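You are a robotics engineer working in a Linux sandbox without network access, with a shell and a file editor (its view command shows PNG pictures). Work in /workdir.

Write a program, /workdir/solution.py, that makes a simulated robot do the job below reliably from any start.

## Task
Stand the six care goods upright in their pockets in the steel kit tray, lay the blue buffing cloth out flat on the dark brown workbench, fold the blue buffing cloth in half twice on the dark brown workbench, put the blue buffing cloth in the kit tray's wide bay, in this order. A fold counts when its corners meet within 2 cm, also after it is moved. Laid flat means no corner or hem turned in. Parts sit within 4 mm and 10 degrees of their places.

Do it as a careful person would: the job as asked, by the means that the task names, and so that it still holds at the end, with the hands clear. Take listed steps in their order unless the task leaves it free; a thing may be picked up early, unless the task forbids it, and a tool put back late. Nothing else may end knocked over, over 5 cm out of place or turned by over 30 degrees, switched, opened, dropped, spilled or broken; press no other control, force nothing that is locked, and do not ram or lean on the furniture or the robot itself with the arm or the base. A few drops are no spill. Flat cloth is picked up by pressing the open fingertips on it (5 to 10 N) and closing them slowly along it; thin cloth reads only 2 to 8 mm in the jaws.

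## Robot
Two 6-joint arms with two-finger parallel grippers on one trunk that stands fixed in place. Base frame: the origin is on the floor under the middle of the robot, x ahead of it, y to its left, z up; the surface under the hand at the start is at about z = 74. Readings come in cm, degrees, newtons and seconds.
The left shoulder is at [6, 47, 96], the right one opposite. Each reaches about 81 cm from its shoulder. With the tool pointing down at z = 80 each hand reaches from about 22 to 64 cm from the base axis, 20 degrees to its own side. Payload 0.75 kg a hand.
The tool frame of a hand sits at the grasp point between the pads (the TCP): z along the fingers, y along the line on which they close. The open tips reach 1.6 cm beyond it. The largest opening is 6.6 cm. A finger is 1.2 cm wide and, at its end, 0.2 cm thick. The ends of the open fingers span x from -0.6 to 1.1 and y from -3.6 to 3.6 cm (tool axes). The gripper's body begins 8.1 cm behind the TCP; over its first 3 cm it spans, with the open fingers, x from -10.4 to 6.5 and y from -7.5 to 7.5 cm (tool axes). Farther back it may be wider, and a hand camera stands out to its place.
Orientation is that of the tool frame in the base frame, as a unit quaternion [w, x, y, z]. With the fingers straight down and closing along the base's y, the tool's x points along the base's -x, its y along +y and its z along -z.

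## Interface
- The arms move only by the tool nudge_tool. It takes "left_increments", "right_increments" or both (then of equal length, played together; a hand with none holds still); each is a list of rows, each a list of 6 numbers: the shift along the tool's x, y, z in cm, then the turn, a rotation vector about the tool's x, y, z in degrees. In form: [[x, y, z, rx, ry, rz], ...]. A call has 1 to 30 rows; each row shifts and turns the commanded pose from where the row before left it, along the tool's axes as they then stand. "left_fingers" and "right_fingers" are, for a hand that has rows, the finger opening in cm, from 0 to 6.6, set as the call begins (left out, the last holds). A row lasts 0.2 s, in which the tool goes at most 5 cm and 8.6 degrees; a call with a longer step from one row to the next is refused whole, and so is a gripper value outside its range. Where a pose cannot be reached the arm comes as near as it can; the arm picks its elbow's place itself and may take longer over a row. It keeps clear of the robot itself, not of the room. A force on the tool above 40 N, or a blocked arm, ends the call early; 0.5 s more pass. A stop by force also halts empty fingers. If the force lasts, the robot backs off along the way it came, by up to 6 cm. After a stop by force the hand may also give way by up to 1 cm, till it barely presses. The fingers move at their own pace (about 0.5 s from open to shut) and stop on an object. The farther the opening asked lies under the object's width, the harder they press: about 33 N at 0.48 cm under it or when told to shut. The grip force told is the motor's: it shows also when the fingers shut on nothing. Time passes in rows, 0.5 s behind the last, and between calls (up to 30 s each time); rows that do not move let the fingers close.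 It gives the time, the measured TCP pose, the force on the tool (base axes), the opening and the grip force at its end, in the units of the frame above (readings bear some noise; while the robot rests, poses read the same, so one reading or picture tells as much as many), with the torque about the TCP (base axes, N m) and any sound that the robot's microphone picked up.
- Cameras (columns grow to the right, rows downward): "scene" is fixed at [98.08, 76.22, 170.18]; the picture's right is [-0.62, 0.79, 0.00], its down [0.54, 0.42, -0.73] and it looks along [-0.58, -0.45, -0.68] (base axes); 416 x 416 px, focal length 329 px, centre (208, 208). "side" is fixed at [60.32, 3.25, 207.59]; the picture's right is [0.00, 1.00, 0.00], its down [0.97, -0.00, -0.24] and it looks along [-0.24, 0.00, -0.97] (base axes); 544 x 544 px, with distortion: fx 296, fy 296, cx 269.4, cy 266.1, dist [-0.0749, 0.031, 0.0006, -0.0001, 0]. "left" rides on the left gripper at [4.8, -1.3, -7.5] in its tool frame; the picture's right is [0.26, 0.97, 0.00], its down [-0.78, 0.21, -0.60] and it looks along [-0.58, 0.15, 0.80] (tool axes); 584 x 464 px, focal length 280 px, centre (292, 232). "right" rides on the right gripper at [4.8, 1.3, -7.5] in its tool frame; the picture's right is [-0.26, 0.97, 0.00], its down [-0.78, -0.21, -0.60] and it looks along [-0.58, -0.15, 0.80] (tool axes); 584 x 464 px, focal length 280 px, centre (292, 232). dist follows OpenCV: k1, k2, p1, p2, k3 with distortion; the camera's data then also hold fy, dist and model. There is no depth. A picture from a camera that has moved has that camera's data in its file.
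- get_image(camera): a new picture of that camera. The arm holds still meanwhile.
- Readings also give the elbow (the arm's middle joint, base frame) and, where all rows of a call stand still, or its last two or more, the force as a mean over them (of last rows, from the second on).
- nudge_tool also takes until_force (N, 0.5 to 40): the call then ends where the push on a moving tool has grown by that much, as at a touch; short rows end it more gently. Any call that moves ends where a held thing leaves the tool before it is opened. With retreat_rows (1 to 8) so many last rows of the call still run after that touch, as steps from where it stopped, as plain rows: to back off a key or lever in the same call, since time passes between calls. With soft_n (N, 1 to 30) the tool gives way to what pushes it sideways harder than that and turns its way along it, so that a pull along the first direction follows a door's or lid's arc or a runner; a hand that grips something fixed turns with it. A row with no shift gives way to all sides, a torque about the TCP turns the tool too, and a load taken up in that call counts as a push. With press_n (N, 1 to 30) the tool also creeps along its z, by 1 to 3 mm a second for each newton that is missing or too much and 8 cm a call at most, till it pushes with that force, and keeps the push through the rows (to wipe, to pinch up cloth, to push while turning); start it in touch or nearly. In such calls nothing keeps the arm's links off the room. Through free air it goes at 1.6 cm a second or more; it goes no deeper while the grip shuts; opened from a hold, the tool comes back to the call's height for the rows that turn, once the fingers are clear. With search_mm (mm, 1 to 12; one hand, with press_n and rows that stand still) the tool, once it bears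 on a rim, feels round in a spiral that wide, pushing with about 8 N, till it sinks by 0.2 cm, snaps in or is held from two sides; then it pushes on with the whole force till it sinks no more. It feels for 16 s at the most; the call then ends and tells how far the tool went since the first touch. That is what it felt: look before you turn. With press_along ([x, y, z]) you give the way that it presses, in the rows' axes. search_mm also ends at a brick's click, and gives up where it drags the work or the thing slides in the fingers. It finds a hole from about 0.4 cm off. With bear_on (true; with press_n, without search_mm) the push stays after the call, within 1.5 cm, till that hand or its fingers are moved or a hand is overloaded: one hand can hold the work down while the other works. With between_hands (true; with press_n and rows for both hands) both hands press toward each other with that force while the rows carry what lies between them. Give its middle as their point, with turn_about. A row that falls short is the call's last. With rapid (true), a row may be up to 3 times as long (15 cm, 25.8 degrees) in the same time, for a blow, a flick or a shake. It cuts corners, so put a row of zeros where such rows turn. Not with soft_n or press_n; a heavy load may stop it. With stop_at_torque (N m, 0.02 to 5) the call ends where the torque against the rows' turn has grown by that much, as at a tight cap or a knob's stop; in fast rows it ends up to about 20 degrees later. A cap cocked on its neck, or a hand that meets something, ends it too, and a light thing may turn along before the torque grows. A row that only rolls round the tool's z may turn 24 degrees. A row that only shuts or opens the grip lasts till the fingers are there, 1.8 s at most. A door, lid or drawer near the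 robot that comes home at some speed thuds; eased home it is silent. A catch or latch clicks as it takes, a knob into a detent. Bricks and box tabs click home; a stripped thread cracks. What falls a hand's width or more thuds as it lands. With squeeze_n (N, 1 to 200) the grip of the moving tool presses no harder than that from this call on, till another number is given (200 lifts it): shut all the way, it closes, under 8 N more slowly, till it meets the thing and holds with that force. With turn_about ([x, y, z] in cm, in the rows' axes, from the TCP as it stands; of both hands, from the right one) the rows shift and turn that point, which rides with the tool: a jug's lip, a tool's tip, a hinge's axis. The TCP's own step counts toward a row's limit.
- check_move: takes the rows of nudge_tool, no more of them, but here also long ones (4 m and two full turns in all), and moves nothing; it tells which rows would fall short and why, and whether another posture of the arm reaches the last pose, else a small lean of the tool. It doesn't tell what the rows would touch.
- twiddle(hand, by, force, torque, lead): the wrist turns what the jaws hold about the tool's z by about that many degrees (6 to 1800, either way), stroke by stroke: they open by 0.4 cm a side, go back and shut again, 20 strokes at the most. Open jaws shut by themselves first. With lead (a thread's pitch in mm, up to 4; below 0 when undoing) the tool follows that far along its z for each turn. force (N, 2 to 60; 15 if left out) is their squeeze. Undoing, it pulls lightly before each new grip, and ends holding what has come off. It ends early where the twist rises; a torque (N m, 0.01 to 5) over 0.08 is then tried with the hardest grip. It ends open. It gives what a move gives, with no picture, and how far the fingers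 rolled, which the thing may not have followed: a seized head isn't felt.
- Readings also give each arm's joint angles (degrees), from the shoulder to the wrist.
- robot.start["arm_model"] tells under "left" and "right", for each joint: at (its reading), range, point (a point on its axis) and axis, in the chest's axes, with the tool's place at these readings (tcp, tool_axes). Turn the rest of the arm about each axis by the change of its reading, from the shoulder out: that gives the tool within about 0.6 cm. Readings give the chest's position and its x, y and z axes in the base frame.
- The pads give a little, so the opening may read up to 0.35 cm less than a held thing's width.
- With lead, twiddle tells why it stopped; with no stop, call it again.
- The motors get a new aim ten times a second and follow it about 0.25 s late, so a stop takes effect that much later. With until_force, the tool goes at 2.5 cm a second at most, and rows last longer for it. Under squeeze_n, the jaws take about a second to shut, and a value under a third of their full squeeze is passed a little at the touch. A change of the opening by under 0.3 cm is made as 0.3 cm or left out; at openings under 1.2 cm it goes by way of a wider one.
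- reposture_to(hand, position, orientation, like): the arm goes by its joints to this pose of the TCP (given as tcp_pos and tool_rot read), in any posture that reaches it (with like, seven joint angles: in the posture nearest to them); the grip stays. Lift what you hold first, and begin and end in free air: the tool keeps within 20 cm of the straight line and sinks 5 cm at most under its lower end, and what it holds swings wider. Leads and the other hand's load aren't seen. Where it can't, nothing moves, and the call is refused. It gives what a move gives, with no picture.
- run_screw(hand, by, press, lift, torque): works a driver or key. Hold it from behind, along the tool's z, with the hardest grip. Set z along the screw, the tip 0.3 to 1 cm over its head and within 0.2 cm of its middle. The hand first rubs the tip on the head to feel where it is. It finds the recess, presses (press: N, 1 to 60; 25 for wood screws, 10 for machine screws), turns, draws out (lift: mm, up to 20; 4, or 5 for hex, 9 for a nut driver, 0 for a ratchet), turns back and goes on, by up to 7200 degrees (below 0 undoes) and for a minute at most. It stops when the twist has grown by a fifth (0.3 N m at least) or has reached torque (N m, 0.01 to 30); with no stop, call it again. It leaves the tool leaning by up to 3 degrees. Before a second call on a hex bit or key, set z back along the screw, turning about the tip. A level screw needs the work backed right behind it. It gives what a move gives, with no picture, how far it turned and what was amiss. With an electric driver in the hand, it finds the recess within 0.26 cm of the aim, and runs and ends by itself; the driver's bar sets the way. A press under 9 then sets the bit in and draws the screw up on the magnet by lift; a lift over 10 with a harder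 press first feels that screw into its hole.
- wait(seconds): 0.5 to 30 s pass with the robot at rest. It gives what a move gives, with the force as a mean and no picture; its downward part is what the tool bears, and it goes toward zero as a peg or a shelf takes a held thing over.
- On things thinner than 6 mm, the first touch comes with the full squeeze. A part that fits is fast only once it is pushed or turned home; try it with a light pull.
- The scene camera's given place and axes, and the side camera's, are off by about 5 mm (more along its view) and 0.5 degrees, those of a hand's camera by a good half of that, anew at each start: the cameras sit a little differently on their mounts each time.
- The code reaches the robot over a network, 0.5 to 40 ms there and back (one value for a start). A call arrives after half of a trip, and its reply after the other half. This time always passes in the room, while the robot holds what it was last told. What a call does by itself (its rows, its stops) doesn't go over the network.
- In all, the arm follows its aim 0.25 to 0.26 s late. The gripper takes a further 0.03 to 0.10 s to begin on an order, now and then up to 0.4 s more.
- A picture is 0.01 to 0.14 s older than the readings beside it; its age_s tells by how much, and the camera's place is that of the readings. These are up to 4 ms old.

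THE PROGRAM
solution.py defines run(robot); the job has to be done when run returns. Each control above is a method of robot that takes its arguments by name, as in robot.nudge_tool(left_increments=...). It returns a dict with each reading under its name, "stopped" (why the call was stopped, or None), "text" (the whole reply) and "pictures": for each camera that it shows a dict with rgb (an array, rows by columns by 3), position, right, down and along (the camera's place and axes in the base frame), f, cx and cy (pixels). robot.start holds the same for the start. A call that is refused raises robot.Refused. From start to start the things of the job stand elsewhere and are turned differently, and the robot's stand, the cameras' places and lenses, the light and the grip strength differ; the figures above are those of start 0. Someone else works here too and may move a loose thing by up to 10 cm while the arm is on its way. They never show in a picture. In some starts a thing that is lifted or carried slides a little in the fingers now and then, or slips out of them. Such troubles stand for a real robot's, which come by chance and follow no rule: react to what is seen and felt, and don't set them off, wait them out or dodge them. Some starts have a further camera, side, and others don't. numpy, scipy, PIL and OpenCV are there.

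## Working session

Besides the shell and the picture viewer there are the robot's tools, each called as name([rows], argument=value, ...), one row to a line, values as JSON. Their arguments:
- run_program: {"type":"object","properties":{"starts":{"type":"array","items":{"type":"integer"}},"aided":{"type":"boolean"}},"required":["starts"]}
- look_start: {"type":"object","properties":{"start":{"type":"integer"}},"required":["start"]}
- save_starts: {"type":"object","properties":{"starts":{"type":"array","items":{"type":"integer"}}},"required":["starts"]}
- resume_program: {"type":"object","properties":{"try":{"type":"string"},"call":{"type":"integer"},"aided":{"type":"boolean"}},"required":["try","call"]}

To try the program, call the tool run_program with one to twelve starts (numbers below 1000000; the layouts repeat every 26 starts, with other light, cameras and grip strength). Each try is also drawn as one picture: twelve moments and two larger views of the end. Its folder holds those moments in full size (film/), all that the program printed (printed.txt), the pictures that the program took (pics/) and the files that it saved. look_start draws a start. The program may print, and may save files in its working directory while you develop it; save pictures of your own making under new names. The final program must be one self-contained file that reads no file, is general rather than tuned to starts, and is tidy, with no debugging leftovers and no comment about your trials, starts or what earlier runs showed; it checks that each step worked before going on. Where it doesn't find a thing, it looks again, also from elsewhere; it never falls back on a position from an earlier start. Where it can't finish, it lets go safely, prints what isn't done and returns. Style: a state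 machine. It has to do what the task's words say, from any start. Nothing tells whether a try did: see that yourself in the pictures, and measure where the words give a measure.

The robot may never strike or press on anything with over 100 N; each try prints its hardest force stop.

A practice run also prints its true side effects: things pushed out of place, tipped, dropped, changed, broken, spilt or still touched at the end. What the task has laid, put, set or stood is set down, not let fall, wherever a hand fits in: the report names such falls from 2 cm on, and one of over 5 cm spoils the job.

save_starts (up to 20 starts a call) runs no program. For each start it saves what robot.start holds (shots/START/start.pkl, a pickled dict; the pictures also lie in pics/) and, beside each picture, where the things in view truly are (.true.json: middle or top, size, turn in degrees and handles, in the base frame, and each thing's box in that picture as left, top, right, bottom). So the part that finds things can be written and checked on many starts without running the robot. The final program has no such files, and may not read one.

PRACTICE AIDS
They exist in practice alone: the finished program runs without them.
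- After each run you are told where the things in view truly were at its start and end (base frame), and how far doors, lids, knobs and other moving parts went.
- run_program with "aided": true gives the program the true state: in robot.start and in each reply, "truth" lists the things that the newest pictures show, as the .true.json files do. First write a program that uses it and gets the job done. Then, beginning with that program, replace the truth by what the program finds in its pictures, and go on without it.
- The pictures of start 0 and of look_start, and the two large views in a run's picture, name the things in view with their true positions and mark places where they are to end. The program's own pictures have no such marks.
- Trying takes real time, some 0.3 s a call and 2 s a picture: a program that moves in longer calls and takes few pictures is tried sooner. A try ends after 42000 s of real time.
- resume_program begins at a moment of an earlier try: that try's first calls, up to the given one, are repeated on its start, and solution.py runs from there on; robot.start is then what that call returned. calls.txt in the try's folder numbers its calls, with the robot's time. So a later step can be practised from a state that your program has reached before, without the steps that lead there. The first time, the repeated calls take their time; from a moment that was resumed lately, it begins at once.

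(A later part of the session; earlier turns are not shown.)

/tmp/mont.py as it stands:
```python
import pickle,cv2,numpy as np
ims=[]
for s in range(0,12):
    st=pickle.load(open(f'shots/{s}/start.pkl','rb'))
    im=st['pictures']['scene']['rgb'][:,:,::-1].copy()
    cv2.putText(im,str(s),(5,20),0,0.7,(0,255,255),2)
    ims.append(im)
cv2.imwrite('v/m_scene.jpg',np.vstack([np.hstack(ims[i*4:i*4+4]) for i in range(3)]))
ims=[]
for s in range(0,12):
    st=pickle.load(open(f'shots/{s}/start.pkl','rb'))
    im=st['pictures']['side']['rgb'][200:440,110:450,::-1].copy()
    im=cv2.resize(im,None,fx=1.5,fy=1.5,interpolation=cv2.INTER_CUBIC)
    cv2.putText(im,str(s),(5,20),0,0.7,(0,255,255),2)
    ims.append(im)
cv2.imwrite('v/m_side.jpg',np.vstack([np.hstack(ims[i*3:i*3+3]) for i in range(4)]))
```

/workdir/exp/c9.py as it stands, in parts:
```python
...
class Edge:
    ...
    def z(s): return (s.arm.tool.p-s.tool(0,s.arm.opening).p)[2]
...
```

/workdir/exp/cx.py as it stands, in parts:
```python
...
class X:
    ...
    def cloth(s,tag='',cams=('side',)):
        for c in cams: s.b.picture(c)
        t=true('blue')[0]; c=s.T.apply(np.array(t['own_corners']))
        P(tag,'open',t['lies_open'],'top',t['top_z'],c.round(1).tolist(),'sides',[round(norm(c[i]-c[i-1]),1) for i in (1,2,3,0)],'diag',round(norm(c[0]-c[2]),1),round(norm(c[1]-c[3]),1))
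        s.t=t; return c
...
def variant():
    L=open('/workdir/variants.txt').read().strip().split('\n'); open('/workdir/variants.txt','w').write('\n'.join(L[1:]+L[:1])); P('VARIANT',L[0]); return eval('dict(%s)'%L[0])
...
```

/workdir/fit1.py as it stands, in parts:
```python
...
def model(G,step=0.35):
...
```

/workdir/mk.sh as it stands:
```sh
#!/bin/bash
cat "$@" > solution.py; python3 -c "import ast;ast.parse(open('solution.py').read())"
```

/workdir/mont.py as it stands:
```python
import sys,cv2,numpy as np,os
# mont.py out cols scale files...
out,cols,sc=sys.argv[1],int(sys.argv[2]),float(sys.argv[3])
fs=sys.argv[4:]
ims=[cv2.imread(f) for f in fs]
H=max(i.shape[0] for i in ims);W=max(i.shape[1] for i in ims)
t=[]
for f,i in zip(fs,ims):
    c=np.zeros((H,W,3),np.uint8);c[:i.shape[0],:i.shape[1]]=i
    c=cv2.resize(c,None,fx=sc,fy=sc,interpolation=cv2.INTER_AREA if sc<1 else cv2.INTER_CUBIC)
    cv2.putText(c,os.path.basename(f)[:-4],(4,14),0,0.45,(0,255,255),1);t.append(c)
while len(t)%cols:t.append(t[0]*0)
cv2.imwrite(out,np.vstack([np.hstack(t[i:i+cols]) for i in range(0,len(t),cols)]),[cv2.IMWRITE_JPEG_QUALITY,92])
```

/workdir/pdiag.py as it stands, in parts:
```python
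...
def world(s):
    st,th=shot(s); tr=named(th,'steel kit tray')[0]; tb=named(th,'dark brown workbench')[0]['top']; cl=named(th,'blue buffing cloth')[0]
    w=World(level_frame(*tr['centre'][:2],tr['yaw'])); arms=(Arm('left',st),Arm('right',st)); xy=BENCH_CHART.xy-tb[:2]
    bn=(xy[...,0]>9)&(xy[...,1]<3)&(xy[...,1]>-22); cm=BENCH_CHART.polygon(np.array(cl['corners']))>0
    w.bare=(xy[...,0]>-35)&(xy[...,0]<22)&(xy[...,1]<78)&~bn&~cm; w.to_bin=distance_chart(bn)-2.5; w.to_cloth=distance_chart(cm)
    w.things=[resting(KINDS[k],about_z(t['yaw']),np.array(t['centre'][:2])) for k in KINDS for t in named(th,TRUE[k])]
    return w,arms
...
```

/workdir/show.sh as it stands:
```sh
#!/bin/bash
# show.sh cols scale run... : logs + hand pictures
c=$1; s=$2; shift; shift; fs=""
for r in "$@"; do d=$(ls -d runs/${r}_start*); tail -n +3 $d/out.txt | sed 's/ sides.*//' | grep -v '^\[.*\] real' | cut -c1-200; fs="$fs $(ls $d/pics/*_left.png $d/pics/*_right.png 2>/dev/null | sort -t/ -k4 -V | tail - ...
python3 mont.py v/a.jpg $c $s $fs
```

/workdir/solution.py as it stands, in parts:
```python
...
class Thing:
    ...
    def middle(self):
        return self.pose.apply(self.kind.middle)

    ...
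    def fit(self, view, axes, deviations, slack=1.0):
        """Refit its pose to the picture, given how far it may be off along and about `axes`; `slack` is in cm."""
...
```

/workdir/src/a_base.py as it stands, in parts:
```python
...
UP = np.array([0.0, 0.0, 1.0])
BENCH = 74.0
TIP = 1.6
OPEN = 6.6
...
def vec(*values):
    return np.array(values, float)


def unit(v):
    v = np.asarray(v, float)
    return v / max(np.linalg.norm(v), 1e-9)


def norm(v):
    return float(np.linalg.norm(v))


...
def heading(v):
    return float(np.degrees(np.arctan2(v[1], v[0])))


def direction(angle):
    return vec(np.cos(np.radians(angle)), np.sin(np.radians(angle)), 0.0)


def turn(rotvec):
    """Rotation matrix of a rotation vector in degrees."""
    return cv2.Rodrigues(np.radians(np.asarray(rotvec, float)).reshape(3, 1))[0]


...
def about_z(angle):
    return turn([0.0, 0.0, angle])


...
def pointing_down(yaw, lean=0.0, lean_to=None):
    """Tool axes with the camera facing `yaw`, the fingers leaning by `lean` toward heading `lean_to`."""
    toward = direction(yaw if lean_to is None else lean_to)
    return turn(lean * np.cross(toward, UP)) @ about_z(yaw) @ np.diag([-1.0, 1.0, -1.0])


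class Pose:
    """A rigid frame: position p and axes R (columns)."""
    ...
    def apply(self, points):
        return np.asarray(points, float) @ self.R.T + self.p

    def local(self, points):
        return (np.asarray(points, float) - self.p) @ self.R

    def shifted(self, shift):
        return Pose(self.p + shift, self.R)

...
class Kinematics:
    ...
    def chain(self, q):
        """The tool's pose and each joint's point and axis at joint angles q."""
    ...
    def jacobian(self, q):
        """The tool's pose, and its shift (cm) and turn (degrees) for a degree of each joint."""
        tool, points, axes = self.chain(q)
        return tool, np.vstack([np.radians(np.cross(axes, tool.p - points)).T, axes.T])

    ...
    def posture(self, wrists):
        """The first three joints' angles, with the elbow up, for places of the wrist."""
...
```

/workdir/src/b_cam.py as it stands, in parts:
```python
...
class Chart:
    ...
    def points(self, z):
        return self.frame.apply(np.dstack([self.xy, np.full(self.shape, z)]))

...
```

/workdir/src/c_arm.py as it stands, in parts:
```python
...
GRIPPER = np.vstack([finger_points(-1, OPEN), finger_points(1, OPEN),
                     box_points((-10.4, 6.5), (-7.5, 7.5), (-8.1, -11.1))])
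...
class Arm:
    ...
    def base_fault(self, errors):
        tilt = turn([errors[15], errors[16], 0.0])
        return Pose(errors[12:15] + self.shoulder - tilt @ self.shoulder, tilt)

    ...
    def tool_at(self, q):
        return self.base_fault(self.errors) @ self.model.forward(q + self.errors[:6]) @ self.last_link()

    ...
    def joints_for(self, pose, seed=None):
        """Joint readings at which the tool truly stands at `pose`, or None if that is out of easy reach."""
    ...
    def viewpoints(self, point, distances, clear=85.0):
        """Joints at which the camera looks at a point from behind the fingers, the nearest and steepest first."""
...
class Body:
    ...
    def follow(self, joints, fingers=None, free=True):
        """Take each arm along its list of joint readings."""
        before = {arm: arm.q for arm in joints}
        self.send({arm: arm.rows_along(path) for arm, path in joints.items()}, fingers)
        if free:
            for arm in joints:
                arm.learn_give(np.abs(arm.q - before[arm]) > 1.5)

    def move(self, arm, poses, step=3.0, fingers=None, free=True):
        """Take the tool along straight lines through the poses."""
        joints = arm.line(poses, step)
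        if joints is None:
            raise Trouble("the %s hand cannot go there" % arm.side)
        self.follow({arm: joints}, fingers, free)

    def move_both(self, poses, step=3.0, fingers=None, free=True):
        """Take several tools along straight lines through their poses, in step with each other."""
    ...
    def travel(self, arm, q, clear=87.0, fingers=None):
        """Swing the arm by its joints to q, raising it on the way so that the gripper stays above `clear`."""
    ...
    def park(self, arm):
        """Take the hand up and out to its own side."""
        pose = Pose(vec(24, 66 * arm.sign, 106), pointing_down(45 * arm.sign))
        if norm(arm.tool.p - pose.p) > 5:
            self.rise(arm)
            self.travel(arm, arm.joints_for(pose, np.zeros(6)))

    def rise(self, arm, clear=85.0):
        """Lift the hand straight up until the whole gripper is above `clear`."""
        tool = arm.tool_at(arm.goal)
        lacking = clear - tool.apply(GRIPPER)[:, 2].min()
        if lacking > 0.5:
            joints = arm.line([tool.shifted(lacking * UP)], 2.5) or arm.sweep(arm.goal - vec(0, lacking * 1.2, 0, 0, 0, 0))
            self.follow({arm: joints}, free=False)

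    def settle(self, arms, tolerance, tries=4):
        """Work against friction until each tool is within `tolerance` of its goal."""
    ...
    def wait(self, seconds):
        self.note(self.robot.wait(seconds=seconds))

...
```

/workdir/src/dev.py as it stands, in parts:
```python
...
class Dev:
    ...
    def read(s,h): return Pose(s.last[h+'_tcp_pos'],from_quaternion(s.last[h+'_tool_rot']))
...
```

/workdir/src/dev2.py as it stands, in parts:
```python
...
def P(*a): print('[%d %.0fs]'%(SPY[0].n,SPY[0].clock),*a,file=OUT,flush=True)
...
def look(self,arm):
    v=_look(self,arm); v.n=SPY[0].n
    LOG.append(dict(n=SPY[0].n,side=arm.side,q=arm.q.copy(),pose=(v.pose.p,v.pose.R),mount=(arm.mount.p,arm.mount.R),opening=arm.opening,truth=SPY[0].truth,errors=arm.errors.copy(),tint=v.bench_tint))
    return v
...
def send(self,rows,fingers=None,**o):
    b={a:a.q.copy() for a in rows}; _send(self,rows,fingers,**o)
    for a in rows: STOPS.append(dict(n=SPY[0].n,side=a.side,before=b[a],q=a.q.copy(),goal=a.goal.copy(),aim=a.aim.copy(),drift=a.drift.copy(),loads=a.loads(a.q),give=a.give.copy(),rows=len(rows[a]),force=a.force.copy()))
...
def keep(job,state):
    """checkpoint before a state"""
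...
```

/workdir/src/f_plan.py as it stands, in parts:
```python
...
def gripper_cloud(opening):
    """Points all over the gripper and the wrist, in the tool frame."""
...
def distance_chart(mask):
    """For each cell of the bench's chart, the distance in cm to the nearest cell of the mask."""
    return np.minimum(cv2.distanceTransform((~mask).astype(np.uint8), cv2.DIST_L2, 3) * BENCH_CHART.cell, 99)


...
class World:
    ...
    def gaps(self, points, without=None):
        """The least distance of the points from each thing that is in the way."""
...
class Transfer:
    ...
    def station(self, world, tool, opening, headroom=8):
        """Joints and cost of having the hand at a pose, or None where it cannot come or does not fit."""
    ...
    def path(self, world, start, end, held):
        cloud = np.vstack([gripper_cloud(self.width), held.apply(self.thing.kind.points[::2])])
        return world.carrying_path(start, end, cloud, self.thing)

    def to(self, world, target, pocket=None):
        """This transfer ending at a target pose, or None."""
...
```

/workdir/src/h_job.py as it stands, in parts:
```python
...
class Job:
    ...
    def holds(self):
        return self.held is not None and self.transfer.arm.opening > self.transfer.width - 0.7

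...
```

```bash
cd /workdir; cp src/g_hold.py bak/g_hold_038.py; cat > src/g_hold.py <<'EOF'


# ---------------------------------------------------------------- holding and laying the cloth

FINGERTIP = vec(0.35, 0, TIP)
JOINT_SOFTNESS = vec(0.16, 0.16, 0.19, 0.5, 0.5, 0.5)
LEANS = np.arange(0.0, 72.0)
SPREAD = 4.0


def flat(point):
    return vec(point[0], point[1], 0.0)


def on_bench(point):
    return vec(point[0], point[1], BENCH)


def tips_at(point, R):
    return Pose(point - R @ FINGERTIP, R)


def lean_needed(arm, point, R, axis, reach):
    """The least turn of the tool about `axis` through its tips that brings the wrist within `reach`."""
    back = R @ (arm.model.wrist - FINGERTIP)
    along, angles = axis * (axis @ back), np.radians(LEANS)[:, None]
    wrists = point + along + (back - along) * np.cos(angles) + np.cross(axis, back) * np.sin(angles)
    wrists = arm.base_fault(arm.errors).local(wrists)
    bent = arm.model.posture(wrists)[:, 1] - arm.errors[1] < arm.model.limits[1, 1] - 2.5
    easy = bent & (np.linalg.norm(wrists - arm.shoulder, axis=1) < reach)
    return LEANS[easy.argmax() if easy.any() else -1]


def reaching(arm, point, R):
    """The tool with its tips at the point and axes R, leaning away from its shoulder as far as it has to."""
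    axis = np.cross(unit(flat(point - arm.shoulder)), UP)
    return tips_at(point, turn(lean_needed(arm, point, R, axis, 57.0) * axis) @ R)


def slant(arm, points, outward=None):
    """Roughly the sine of the lean with which a hand reaches points on the bench, or scoops edges that face `outward`."""
    reach = points[..., :2] - arm.shoulder[:2]
    if outward is None:
        return np.maximum(np.linalg.norm(reach, axis=-1) - 55, 0) / 21.6
    across, along = reach @ outward[:2], np.abs(reach @ np.cross(UP, outward)[:2])
    across = np.abs(np.clip(0, across + 1.0, across + 4.5))
    return np.maximum(along - np.sqrt(np.maximum(55.0 ** 2 - across ** 2, 0)), 0) / 21.6 + np.maximum(across - 52, 0) / 6


@functools.lru_cache(maxsize=None)
def gripper_tree():
    return spatial.cKDTree(gripper_cloud(SPREAD))


def arms_apart(joints):
    """The gap between the arms at the given joint angles."""
    if len(joints) < 2:
        return np.inf
    tools = [arm.tool_at(q) for arm, q in joints.items()]
    limbs = [np.linspace(tool.apply(arm.model.wrist), arm.model.chain(q + arm.errors[:6])[1][2], 7)
             for tool, (arm, q) in zip(tools, joints.items())]
    hands = gripper_tree().query(tools[0].local(tools[1].apply(gripper_cloud(SPREAD))))[0].min()
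    forearms = [gripper_tree().query(tool.local(limb))[0].min() - 5.5 for tool, limb in zip(tools, limbs[::-1])]
    return min(hands, *forearms, spatial.distance.cdist(*limbs).min() - 11)


class Hold:
    """How one hand takes the cloth at a point on the bench, its fingers closing along `outward`.

    Level fingers pinch up the top layer. With a `roll` the outer finger stands lower, on the bare bench,
    and scoops all the layers of an edge in. That finger `lands`, begins to `shut` and `ends` so far outward."""

    def __init__(self, arm, point, outward, roll, facing, tilt=0.0):
        self.arm, self.point, self.outward, self.scoops = arm, on_bench(point), outward, roll > 0
        self.lands, self.shuts, self.ends, self.force = (1.0, -1.0, -2.5, 4) if roll else (SPREAD / 2, SPREAD / 2, 0.0, 8)
        self.upright = turn(roll * np.cross(UP, outward)) @ pointing_down(heading(outward) + facing)
        ahead = direction(heading(outward) + facing)
        axis = np.cross(ahead * np.sign(ahead @ (self.point - arm.shoulder)), UP)
        middles = (self.lands - SPREAD / 2, self.shuts - SPREAD / 2 - 1.5 * self.scoops)
        self.lean = max(tilt, *(lean_needed(arm, self.point + at * outward, self.upright, axis, 58.0) for at in middles))
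        self.R = turn(self.lean * axis) @ self.upright
        self.joints = arm.joints_for(self.tool(self.lands), np.zeros(6)) if self.lean < 46 else None

    @property
    def grip(self):
        return self.point + self.ends * self.outward

    def tool(self, at, opening=SPREAD):
        """The tool's pose with the outer fingertip on the bench, so far outward of the point."""
        outer = vec(0, np.sign(self.R[:, 1] @ self.outward) * opening / 2, 0)
        edge = vec(0.5 * np.sign(-self.R[2, 0]) * min(1.0, abs(self.R[2, 0]) / 0.15), 0, 0)
        tool = Pose(self.point + at * self.outward - self.R @ (FINGERTIP + outer + edge), self.R)
        return tool.shifted((0.2 + 0.5 * self.R[2, 2] * self.R[:, 0] @ np.zeros(3)) * UP)

    def reached(self):
        """How far outward of the point the outer finger is."""
        return (self.arm.tool.p - self.tool(0, self.arm.opening).p) @ self.outward

    def pressing(self, at, opening=SPREAD, sliding=False):
        """Joints at which the fingertips bear down, and push on against their friction when `sliding`."""
        q = self.arm.joints_for(self.tool(at, opening), self.joints)
        q = self.joints if q is None else q
        push = UP + sliding * self.outward
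        return q - 0.46 * self.force * JOINT_SOFTNESS * (push @ self.arm.model.jacobian(q)[1][:3])

    def way_in(self):
        """The tool on its own side of the cloth, and then above the point."""
        above = self.tool(self.lands).shifted(5 * UP)
        return above.shifted(6 * UP + 9 * unit(flat(self.arm.shoulder - self.point))), above

    def cost(self, world):
        """How awkward this hold is; infinite where the hand does not reach or fit."""
        if self.joints is None or abs(self.joints[5]) > 165:
            return np.inf
        tools = (self.tool(self.lands), self.tool(self.ends, 0), *self.way_in())
        if any(self.arm.joints_for(tool, self.joints) is None for tool in tools[1:]):
            return np.inf
        gap = min(world.gaps(tool.apply(gripper_cloud(SPREAD)))[1:].min() for tool in tools)
        floor = tools[0].apply(GRIPPER[-8:])[:, 2].min() - BENCH
        if min(gap, floor - 1) < 0.6:
            return np.inf
        return (self.lean / 20) ** 2 + max(3 - gap, 0) + max(abs(self.joints[5]) - 90, 0) / 60


class Carry:
    """One or two hands that carry the cloth together. A station is their middle's x, y and z, their turn and their span."""

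    def __init__(self, holds):
        self.holds, self.arms = holds, [hold.arm for hold in holds]
        self.middle = np.mean([hold.grip for hold in holds], axis=0)
        self.span = norm(holds[0].grip - holds[-1].grip)
        self.station = vec(*self.middle[:2], BENCH + 3, 0, self.span)

    def tips(self, station):
        return [station[:3] + about_z(station[3]) @ unit(hold.grip - self.middle) * station[4] / 2 for hold in self.holds]

    def paths(self, stations, step=4.0):
        """For each arm, the poses from the present station through these."""
        fine = [self.station]
        for end in stations:
            change = np.abs(end - fine[-1])
            fine += list(np.linspace(fine[-1], end, int(max(norm(change[:3]), change[3] / 3, change[4] / 2) / step) + 2)[1:])
        return {hold.arm: [reaching(hold.arm, self.tips(station)[i], about_z(station[3]) @ hold.upright) for station in fine]
                for i, hold in enumerate(self.holds)}

    def passable(self, world, stations):
        joints = {hold.arm: hold.joints for hold in self.holds}
        if np.abs(self.station[2] - BENCH) > 3:
            joints = {arm: arm.goal for arm in self.arms}
        for stage in zip(*self.paths(stations, 6.0).values()):
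            for arm, pose in zip(self.arms, stage):
                q = arm.joints_for(pose, joints[arm])
                if q is None or np.abs(q - joints[arm]).max() > 60 or q[4] < 11 or abs(q[5]) > 172:
                    return False
                if world.gaps(pose.apply(gripper_cloud(3.0))).min() < 0.3:
                    return False
                joints[arm] = q
            if arms_apart(joints) < 1.5:
                return False
        return True


class Hands:
    """What the hands do with the cloth."""

    def __init__(self, body):
        self.body = body

    def approach(self, holds):
        """Bring the open hands above their points, each from its own side."""
        body = self.body
        for arm in body.arms:
            if all(hold.arm is not arm for hold in holds):
                body.park(arm)
        for hold in sorted(holds, key=lambda hold: norm(hold.arm.tool.p - hold.point)):
            body.rise(hold.arm, 82)
            body.travel(hold.arm, hold.arm.joints_for(hold.way_in()[0], hold.joints), 86, OPEN)
        body.move_both({hold.arm: hold.way_in()[1:] for hold in holds}, 2.5)

    def take(self, holds):
        """Set the fingers down, gather the cloth between them and lift it a little."""
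        body = self.body
        body.move_both({hold.arm: [hold.tool(hold.lands).shifted(UP)] for hold in holds}, 2.0, SPREAD)
        body.settle([hold.arm for hold in holds], 0.25)
        body.follow({hold.arm: np.linspace(hold.arm.goal, hold.pressing(hold.lands), 5)[1:] for hold in holds}, free=False)
        P('  pressed', *[(h.arm.side, (h.arm.tool.p - h.tool(h.lands).p).round(1).tolist(), h.arm.force[2]) for h in holds])
        leads = {hold: 0.0 for hold in holds}
        for hold in holds:
            leads[hold] = hold.lands - hold.shuts
        done = {hold: 0.0 for hold in holds}
        for _ in range(3):
            lacking = {hold: min(hold.reached() - hold.shuts, 5 - done[hold]) for hold in holds if hold.scoops}
            paths = {hold.arm: [hold.pressing(hold.lands - done[hold] - more, sliding=True)
                                for more in np.linspace(0, lack, int(lack / 0.4) + 2)[1:]]
                     for hold, lack in lacking.items() if lack > 0.4}
            if not paths:
                break
            body.follow(paths, free=False)
            done.update({hold: done[hold] + lack for hold, lack in lacking.items() if lack > 0.4})
        for first, last in ((0, 0.25), (0.25, 0.5), (0.5, 1)):
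            body.follow({hold.arm: [hold.pressing(hold.lands - done[hold] + share * (hold.ends - hold.shuts), SPREAD * (1 - share), hold.scoops)
                                    for share in np.arange(first + 0.25, last + 0.01, 0.25)] for hold in holds},
                        SPREAD * (1 - last), free=False)
        P('  shut', *[(h.arm.side, round(h.reached(), 1), h.arm.opening, h.arm.grip) for h in holds])
        body.move_both({hold.arm: [hold.tool(hold.ends, 0).shifted(3 * UP)] for hold in holds}, 1.0, 0.0, free=False)
        P('  lifted', *[(h.arm.side, h.arm.opening, h.arm.grip) for h in holds])

    def carry(self, carry, stations, step=2.5):
        self.body.move_both(carry.paths(stations), step, free=False)
        carry.station = stations[-1]

    def let_go(self, carry, opening=3.0):
        """Open the fingers and draw them up and away."""
        body = self.body
        body.send({arm: [[0.0] * 6] for arm in carry.arms}, opening)
        paths = {}
        for hold, tip in zip(carry.holds, carry.tips(carry.station)):
            tool, away = hold.arm.tool_at(hold.arm.goal), unit(tip - carry.station[:3])
            paths[hold.arm] = [tool.shifted(3 * UP + away), tool.shifted(11 * UP + 2 * away + 5 * unit(flat(hold.arm.shoulder - tip)))]
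        body.move_both(paths, 1.5, free=False)
EOF
sed -i 's/return tool.shifted((0.2 + 0.5 \* self.R\[2, 2\] \* self.R\[:, 0\] @ np.zeros(3)) \* UP)/return tool.shifted(0.2 * UP)/' src/g_hold.py
cat > exp/d1.py <<'EOF'
np.set_printoptions(legacy='1.25')
def two_layer(x,c):
    pairs=((0,1),(2,3)) if norm(c[0]-c[1])<norm(c[0]-c[3]) else ((0,3),(1,2))
    A,B=[(c[i]+c[j])/2 for i,j in pairs]; v=unit(flat(B-A)); u=np.cross(v,UP); m=x.T.apply(x.t['centre'])
    u*=np.sign((A-m)@u); return (A+B)/2,u
def options(w,arm,p,u,rolls=(10,20)):
    hs=[Hold(arm,p,u,r,f) for r in rolls for f in (90,-90)]
    return [(h.cost(w),h) for h in hs if h.cost(w)<1e9]
def result(x,tag):
    c=x.cloth(tag); P('RESULT',tag,np.sort([norm(c[i]-c[j]) for i in range(4) for j in range(i)]).round(1)); return c
def overview(x,arm,p):
    for q in itertools.islice(arm.viewpoints(on_bench(p),(26,30)),0,1):
        x.b.travel(arm,q,fingers=OPEN); x.b.look(arm)
def experiment(job):
    x=X(job); L,R=x.L,x.R; b=x.b; w=job.world; w.to_cloth=distance_chart(w.bare&False); H=Hands(b); k=variant()
    c=x.cloth('half'); E,u=two_layer(x,c); E=E+vec(0,0.3,0)+0.7*u
    cands=sorted([(a+g+3*max(4-arms_apart({L:h.joints,R:j.joints}),0),i,n,h,j) for i,(a,h) in enumerate(options(w,L,E,u)) for n,(g,j) in enumerate(options(w,R,E-19.9*u,-u))])
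    for cost,_,_,h,j in cands:
        C=Carry([h,j]); ang=90-heading(u); s=18.0; end=vec(29,-2); run=vec(-21.5,0); hh=18
        st=[vec(*C.middle[:2],BENCH+hh,0,s),vec(*(end-run),BENCH+hh,ang,s),vec(*end,BENCH+1.5,ang,s-0.5)]
        ok=C.passable(w,st); P('cand',round(cost,1),h.lean,j.lean,h.joints.round(),j.joints.round(),'apart %.1f'%arms_apart({L:h.joints,R:j.joints}),ok)
        if ok: break
    H.approach(C.holds); b.look(L); b.look(R); H.take(C.holds)
    H.carry(C,st[:2]); b.wait(1.0); x.cloth('hang',('side','scene')); P('lag',C.station[4]-norm(tip(L)-tip(R))); b.look(L); b.look(R)
    H.carry(C,st[2:],2.0); result(x,'down'); b.look(L); b.look(R); H.let_go(C); result(x,'two'); b.park(R); overview(x,L,end+vec(7,0)); keep(job,'quarter')
EOF
echo "" > variants.txt; echo "a=1" > variants.txt; ./mk.sh src/[a-h]_*.py src/dev2.py exp/cx.py exp/d1.py
```

```text
(no output)
```

resume_program(try="035_start1", call=349, aided=true)

```text
start 1: the program ran to its end; ended at 510 s after 30 calls; force stops 0; side effects: none; picture: runs/042_start1/film.png
truly, at the start (base frame, cm): steel kit tray middle [37.1, 32.0, 75.4], turned -91.0 degrees; polish bottle middle [59.5, 35.2, 78.4], turned -171.0 degrees; wax jar middle [62.9, 8.6, 76.0], turned -174.0 degrees; buffing bar middle [72.6, 32.4, 77.1], turned -46.0 degrees; buffing bar middle [60.2, 19.6, 77.1], turned 83.0 degrees; scouring block middle [75.7, 38.5, 76.3], turned 22.0 degrees; hand brush middle [60.2, 27.6, 76.5], turned -128.0 degrees; blue buffing cloth middle [47.2, -7.3, 76.7], its own corners [[48.4, -13.6, 74.2], [57.3, -13.3, 74.1], [50.3, -12.5, 79.3], [38.9, 1.7, 74.1]], 17% lying open; dark brown workbench top [60.0, -30.5, 74.0], turned -90.0 degrees; kit tray's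 wide bay top [37.0, 28.5, 74.4], turned -91.0 degrees
truly, at the end (base frame, cm): steel kit tray middle [37.2, 31.9, 75.4], turned -92.0 degrees; polish bottle middle [28.0, 41.8, 78.8], turned -169.0 degrees; wax jar middle [33.4, 41.6, 76.4], turned -125.0 degrees; buffing bar middle [38.8, 43.3, 77.5], turned -92.0 degrees; buffing bar middle [38.7, 39.5, 77.5], turned 89.0 degrees; scouring block middle [42.9, 41.4, 76.7], turned 88.0 degrees; hand brush middle [47.3, 41.2, 76.9], turned -92.0 degrees; blue buffing cloth middle [35.3, -6.5, 74.9], its own corners [[47.9, -4.4, 74.1], [36.4, -7.0, 74.1], [38.5, 2.1, 74.1], [41.9, 7.1, 74.1]], 35% lying open; dark brown workbench top [60.0, -30.5, 74.0], turned -90.0 degrees; kit tray's wide bay top [37.1, 28.4, 74.4], turned -92.0 degrees
```

```bash
cd /workdir; ./show.sh 3 0.75 042
```

```text
[350 472s] VARIANT a=1
[351 472s] half open 0.5 top 75.5 [[59.6, -9.8, 74.3], [34.1, 5.3, 74.8], [32.9, 4.0, 74.6], [58.8, -9.1, 74.3]]
[351 472s] cand 0.6 15.0 0.0 [46. 60. 51. 18. 49.  3.] [ 42.  32. 107.   1.  33.  66.] apart 8.6 True
[358 484s]   pressed ('left', [-0.3, 0.1, -0.1], 5.2) ('right', [-0.1, -0.2, -0.2], 5.5)
[362 489s]   shut ('left', -3.0, 0.2, 32.7) ('right', -2.9, 0.48, 32.9)
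[363 490s]   lifted ('left', 0.18, 32.3) ('right', 0.31, 33.6)
[367 495s] hang open 0.21 top 94.1 [[55.6, -2.9, 74.1], [42.4, -6.6, 74.1], [45.2, 2.9, 78.6], [51.1, 4.7, 80.9]]
[367 495s] lag 3.311746278054251
[371 499s] down open 0.33 top 77.7 [[47.6, -4.7, 74.1], [36.2, -7.0, 74.1], [38.2, 2.1, 74.1], [41.8, 6.8, 74.1]]
[371 499s] RESULT down [ 5.9  9.3 11.6 11.6 12.9 14.9]
[376 503s] two open 0.35 top 78.2 [[47.5, -4.7, 74.1], [36.0, -7.3, 74.1], [38.1, 1.8, 74.1], [41.5, 6.8, 74.1]]
[376 503s] RESULT two [ 6.   9.3 11.4 11.8 13.  15.1]
```

View /workdir/v/a.jpg

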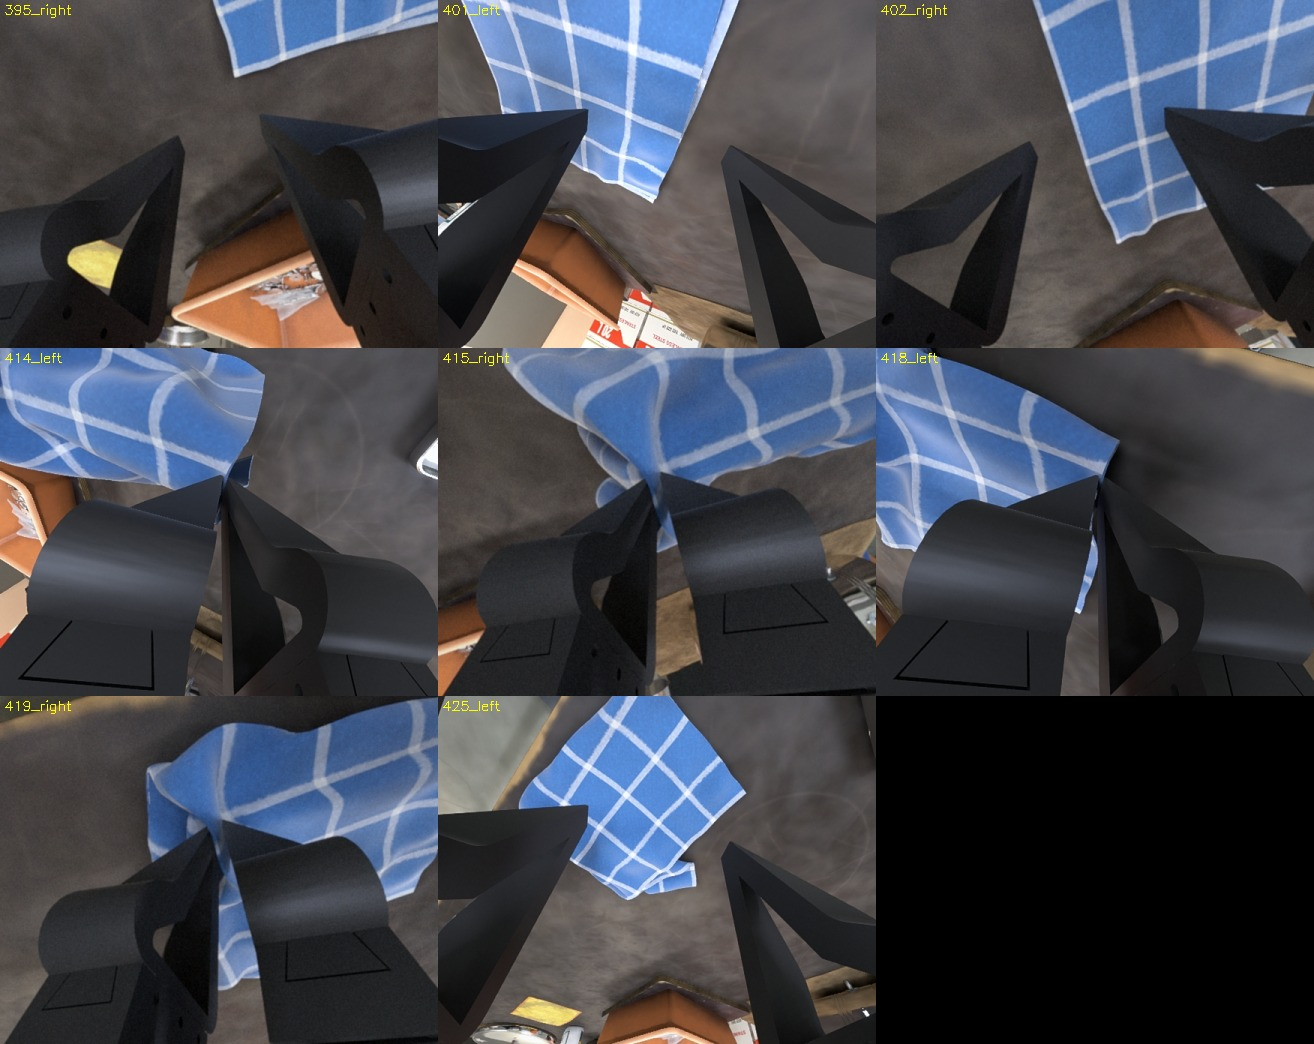

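```bash
cd /workdir; cat > z.py <<'EOF'
import sys,cv2,glob,numpy as np,os
# z.py cols x0 x1 y0 y1 scale files
cols,x0,x1,y0,y1=map(int,sys.argv[1:6]); k=float(sys.argv[6]); ims=[]
for f in sys.argv[7:]:
    im=cv2.imread(f)[y0:y1,x0:x1]; im=cv2.resize((255*(im/255.)**0.8).astype(np.uint8),None,fx=k,fy=k,interpolation=cv2.INTER_CUBIC)
    cv2.putText(im,f.split('/')[1][:3]+' '+os.path.basename(f)[:-4],(4,14),0,0.5,(0,255,255),1); ims.append(im)
while len(ims)%cols: ims.append(ims[0]*0)
cv2.imwrite('v/a.jpg',np.vstack([np.hstack(ims[i:i+cols]) for i in range(0,len(ims),cols)]),[1,90])
EOF
python3 z.py 5 170 430 20 330 1.1 $(ls runs/041_start1/pics/*_left.png | sort -V | tail -15 | awk 'NR%3==2') $(ls runs/041_start1/pics/*_left.png | sort -V | tail -15 | awk 'NR%3==0')  $(ls runs/040_start1/pics/*_left.png | sort -V | tail -15 | awk 'NR%3==2') $(ls runs/040_start1/pics/*_left.png | sort -V | tail -15 | awk 'NR%3==0')
```

```text
(no output)
```

View /workdir/v/a.jpg

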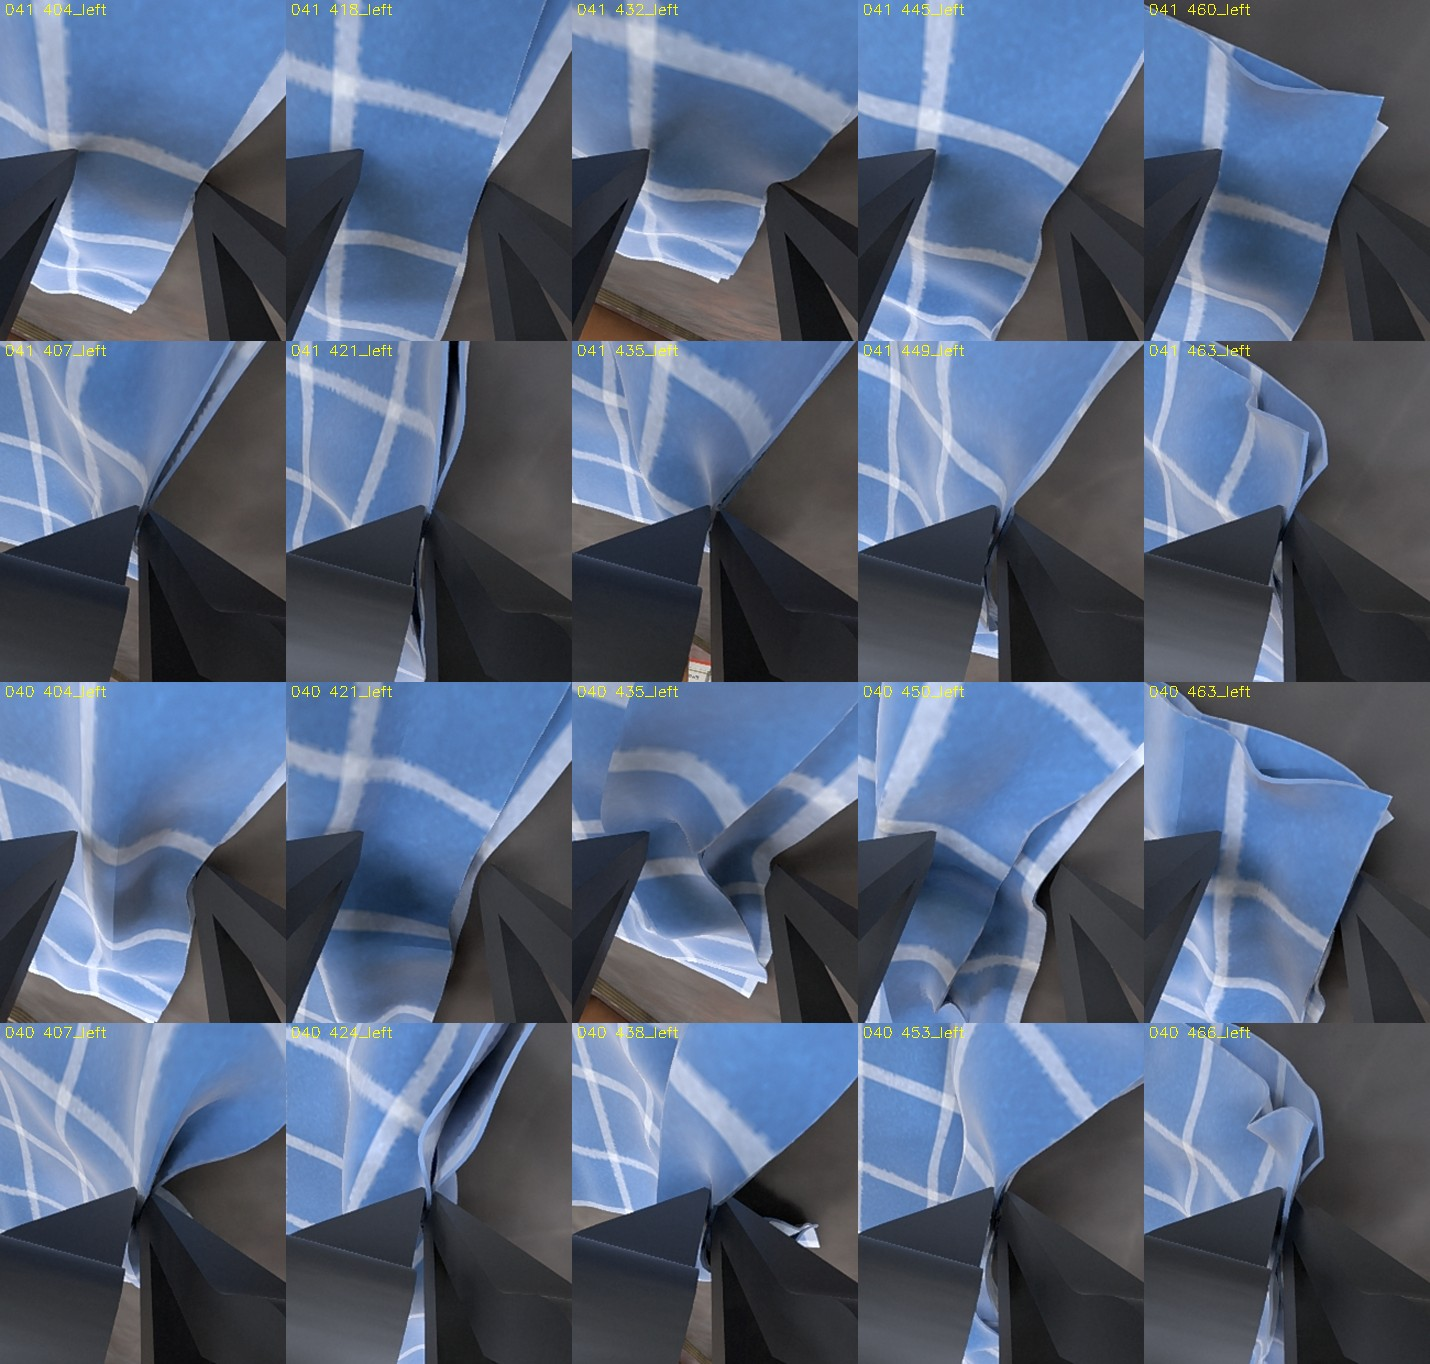

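```bash
cd /workdir; python3 - <<'EOF'
s=open('src/g_hold.py').read()
a=s.index('    def take(self, holds):'); b=s.index('    def carry(self, carry')
s=s[:a]+'''    def take(self, hold):
        """Set the fingers down, gather the cloth between them and lift it a little."""
        body, arm = self.body, hold.arm
        body.move(arm, [hold.tool(hold.lands).shifted(UP)], 2.0, SPREAD)
        body.settle([arm], 0.25)
        body.follow({arm: np.linspace(arm.goal, hold.pressing(hold.lands), 5)[1:]}, free=False)
        P('  pressed', arm.side, (arm.tool.p - hold.tool(hold.lands).p).round(1).tolist(), arm.force[2])
        aim = hold.lands
        for _ in range(3 * hold.scoops):
            lacking = min(hold.reached() - hold.shuts, aim + 4)
            if lacking > 0.4:
                way = np.linspace(aim, aim - lacking, int(lacking / 0.4) + 2)[1:]
                body.follow({arm: [hold.pressing(at) for at in way]}, free=False)
                aim -= lacking
        for shares in [(0.25, 0.5, 0.75, 1)] if hold.scoops else [(0.25,), (0.5,), (0.75, 1)]:
            joints = [hold.pressing(aim + share * (hold.ends - hold.shuts), SPREAD * (1 - share)) for share in shares]
            body.follow({arm: joints}, SPREAD * (1 - shares[-1]), free=False)
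        P('  shut', arm.side, round(hold.reached(), 1), arm.opening, arm.grip)
        body.move(arm, [hold.tool(hold.ends, 0).shifted(2 * UP)], 1.0, 0.0, free=False)
        P('  lifted', arm.side, arm.opening, arm.grip)

'''+s[b:]
s=s.replace('''    def pressing(self, at, opening=SPREAD, sliding=False):
        """Joints at which the fingertips bear down, and push on against their friction when `sliding`."""''','''    def pressing(self, at, opening=SPREAD):
        """Joints at which the fingertips bear down, a scoop under way also pushing on against its friction."""''')
s=s.replace("push = UP + sliding * self.outward","push = UP + (self.scoops and at < self.lands) * self.outward")
s=s.replace("BENCH + 3, 0, self.span","BENCH + 2, 0, self.span")
open('src/g_hold.py','w').write(s)
s=open('exp/d1.py').read()
s=s.replace("def options(w,arm,p,u,rolls=(10,20)):\n    hs=[Hold(arm,p,u,r,f) for r in rolls for f in (90,-90)]","def options(w,arm,p,u,rolls=(10,),tilts=(0,)):\n    hs=[Hold(arm,p,u,r,f,t) for r in rolls for f in (90,-90) for t in tilts]")
s=s.replace("options(w,R,E-19.9*u,-u)","options(w,R,E-18.1*u,np.cross(UP,u),(0,),(0,10,20))").replace("s=18.0","s=k['s']")
s=s.replace("H.approach(C.holds); b.look(L); b.look(R); H.take(C.holds)","H.approach(C.holds); H.take(h); b.look(L); H.take(j); b.look(R)")
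open('exp/d1.py','w').write(s)
EOF
echo "s=17.0" > variants.txt; ./mk.sh src/[a-h]_*.py src/dev2.py exp/cx.py exp/d1.py
```

```text
(no output)
```

resume_program(try="035_start1", call=349, aided=true)

```text
start 1: the program ran to its end; ended at 521 s after 34 calls; force stops 0; side effects: none; picture: runs/043_start1/film.png
truly, at the start (base frame, cm): steel kit tray middle [37.1, 32.0, 75.4], turned -91.0 degrees; polish bottle middle [59.5, 35.2, 78.4], turned -171.0 degrees; wax jar middle [62.9, 8.6, 76.0], turned -174.0 degrees; buffing bar middle [72.6, 32.4, 77.1], turned -46.0 degrees; buffing bar middle [60.2, 19.6, 77.1], turned 83.0 degrees; scouring block middle [75.7, 38.5, 76.3], turned 22.0 degrees; hand brush middle [60.2, 27.6, 76.5], turned -128.0 degrees; blue buffing cloth middle [47.2, -7.3, 76.7], its own corners [[48.4, -13.6, 74.2], [57.3, -13.3, 74.1], [50.3, -12.5, 79.3], [38.9, 1.7, 74.1]], 17% lying open; dark brown workbench top [60.0, -30.5, 74.0], turned -90.0 degrees; kit tray's wide bay top [37.0, 28.5, 74.4], turned -91.0 degrees
truly, at the end (base frame, cm): steel kit tray middle [37.2, 31.9, 75.4], turned -92.0 degrees; polish bottle middle [28.0, 41.8, 78.8], turned -169.0 degrees; wax jar middle [33.4, 41.6, 76.4], turned -125.0 degrees; buffing bar middle [38.8, 43.3, 77.5], turned -92.0 degrees; buffing bar middle [38.7, 39.5, 77.5], turned 89.0 degrees; scouring block middle [42.9, 41.4, 76.7], turned 88.0 degrees; hand brush middle [47.3, 41.2, 76.9], turned -92.0 degrees; blue buffing cloth middle [35.0, -1.5, 74.5], its own corners [[43.8, 7.1, 74.3], [39.9, 8.9, 74.1], [37.9, 8.7, 74.2], [42.1, 7.8, 74.1]], 29% lying open; dark brown workbench top [60.0, -30.5, 74.0], turned -90.0 degrees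; kit tray's wide bay top [37.1, 28.4, 74.4], turned -92.0 degrees
```

```bash
cd /workdir; N=7 ./show.sh 4 0.6 043
```

```text
[350 472s] VARIANT s=17.0
[351 472s] half open 0.5 top 75.5 [[59.6, -9.8, 74.3], [34.1, 5.3, 74.8], [32.9, 4.0, 74.6], [58.8, -9.1, 74.3]]
[351 472s] cand 1.8 18.0 20 [49. 60. 51.  3. 48. 16.] [ 41.  31. 112.  16.  21. -39.] apart 4.2 False
[351 472s] cand 2.0 18.0 0 [49. 60. 51.  3. 48. 16.] [ 44.  37.  96.  -6.  48. 164.] apart 5.3 True
[356 485s]   pressed left [-0.0, 0.3, -0.2] 5.4
[358 488s]   shut left -3.1 0.32 33.0
[359 489s]   lifted left 0.2 33.2
[362 492s]   pressed right [-0.1, -0.2, -0.0] 12.0
[365 499s]   shut right 0.3 0.41 8.3
[366 500s]   lifted right 0.27 3.7
[371 507s] hang open 0.13 top 92.9 [[52.9, 5.5, 77.8], [48.9, 8.4, 78.8], [47.2, 7.5, 79.5], [52.2, 6.8, 80.6]]
[371 507s] lag 0.8220679585059898
[375 511s] down open 0.28 top 76.7 [[43.4, 6.7, 74.3], [39.5, 8.6, 74.1], [37.5, 8.4, 74.2], [41.7, 7.4, 74.1]]
[375 511s] RESULT down [1.8 2.  2.5 4.3 4.3 6.1]
[380 514s] two open 0.29 top 76.5 [[43.4, 6.8, 74.3], [39.5, 8.6, 74.1], [37.5, 8.4, 74.2], [41.7, 7.5, 74.1]]
[380 514s] RESULT two [1.8 2.  2.5 4.3 4.3 6.1]
```

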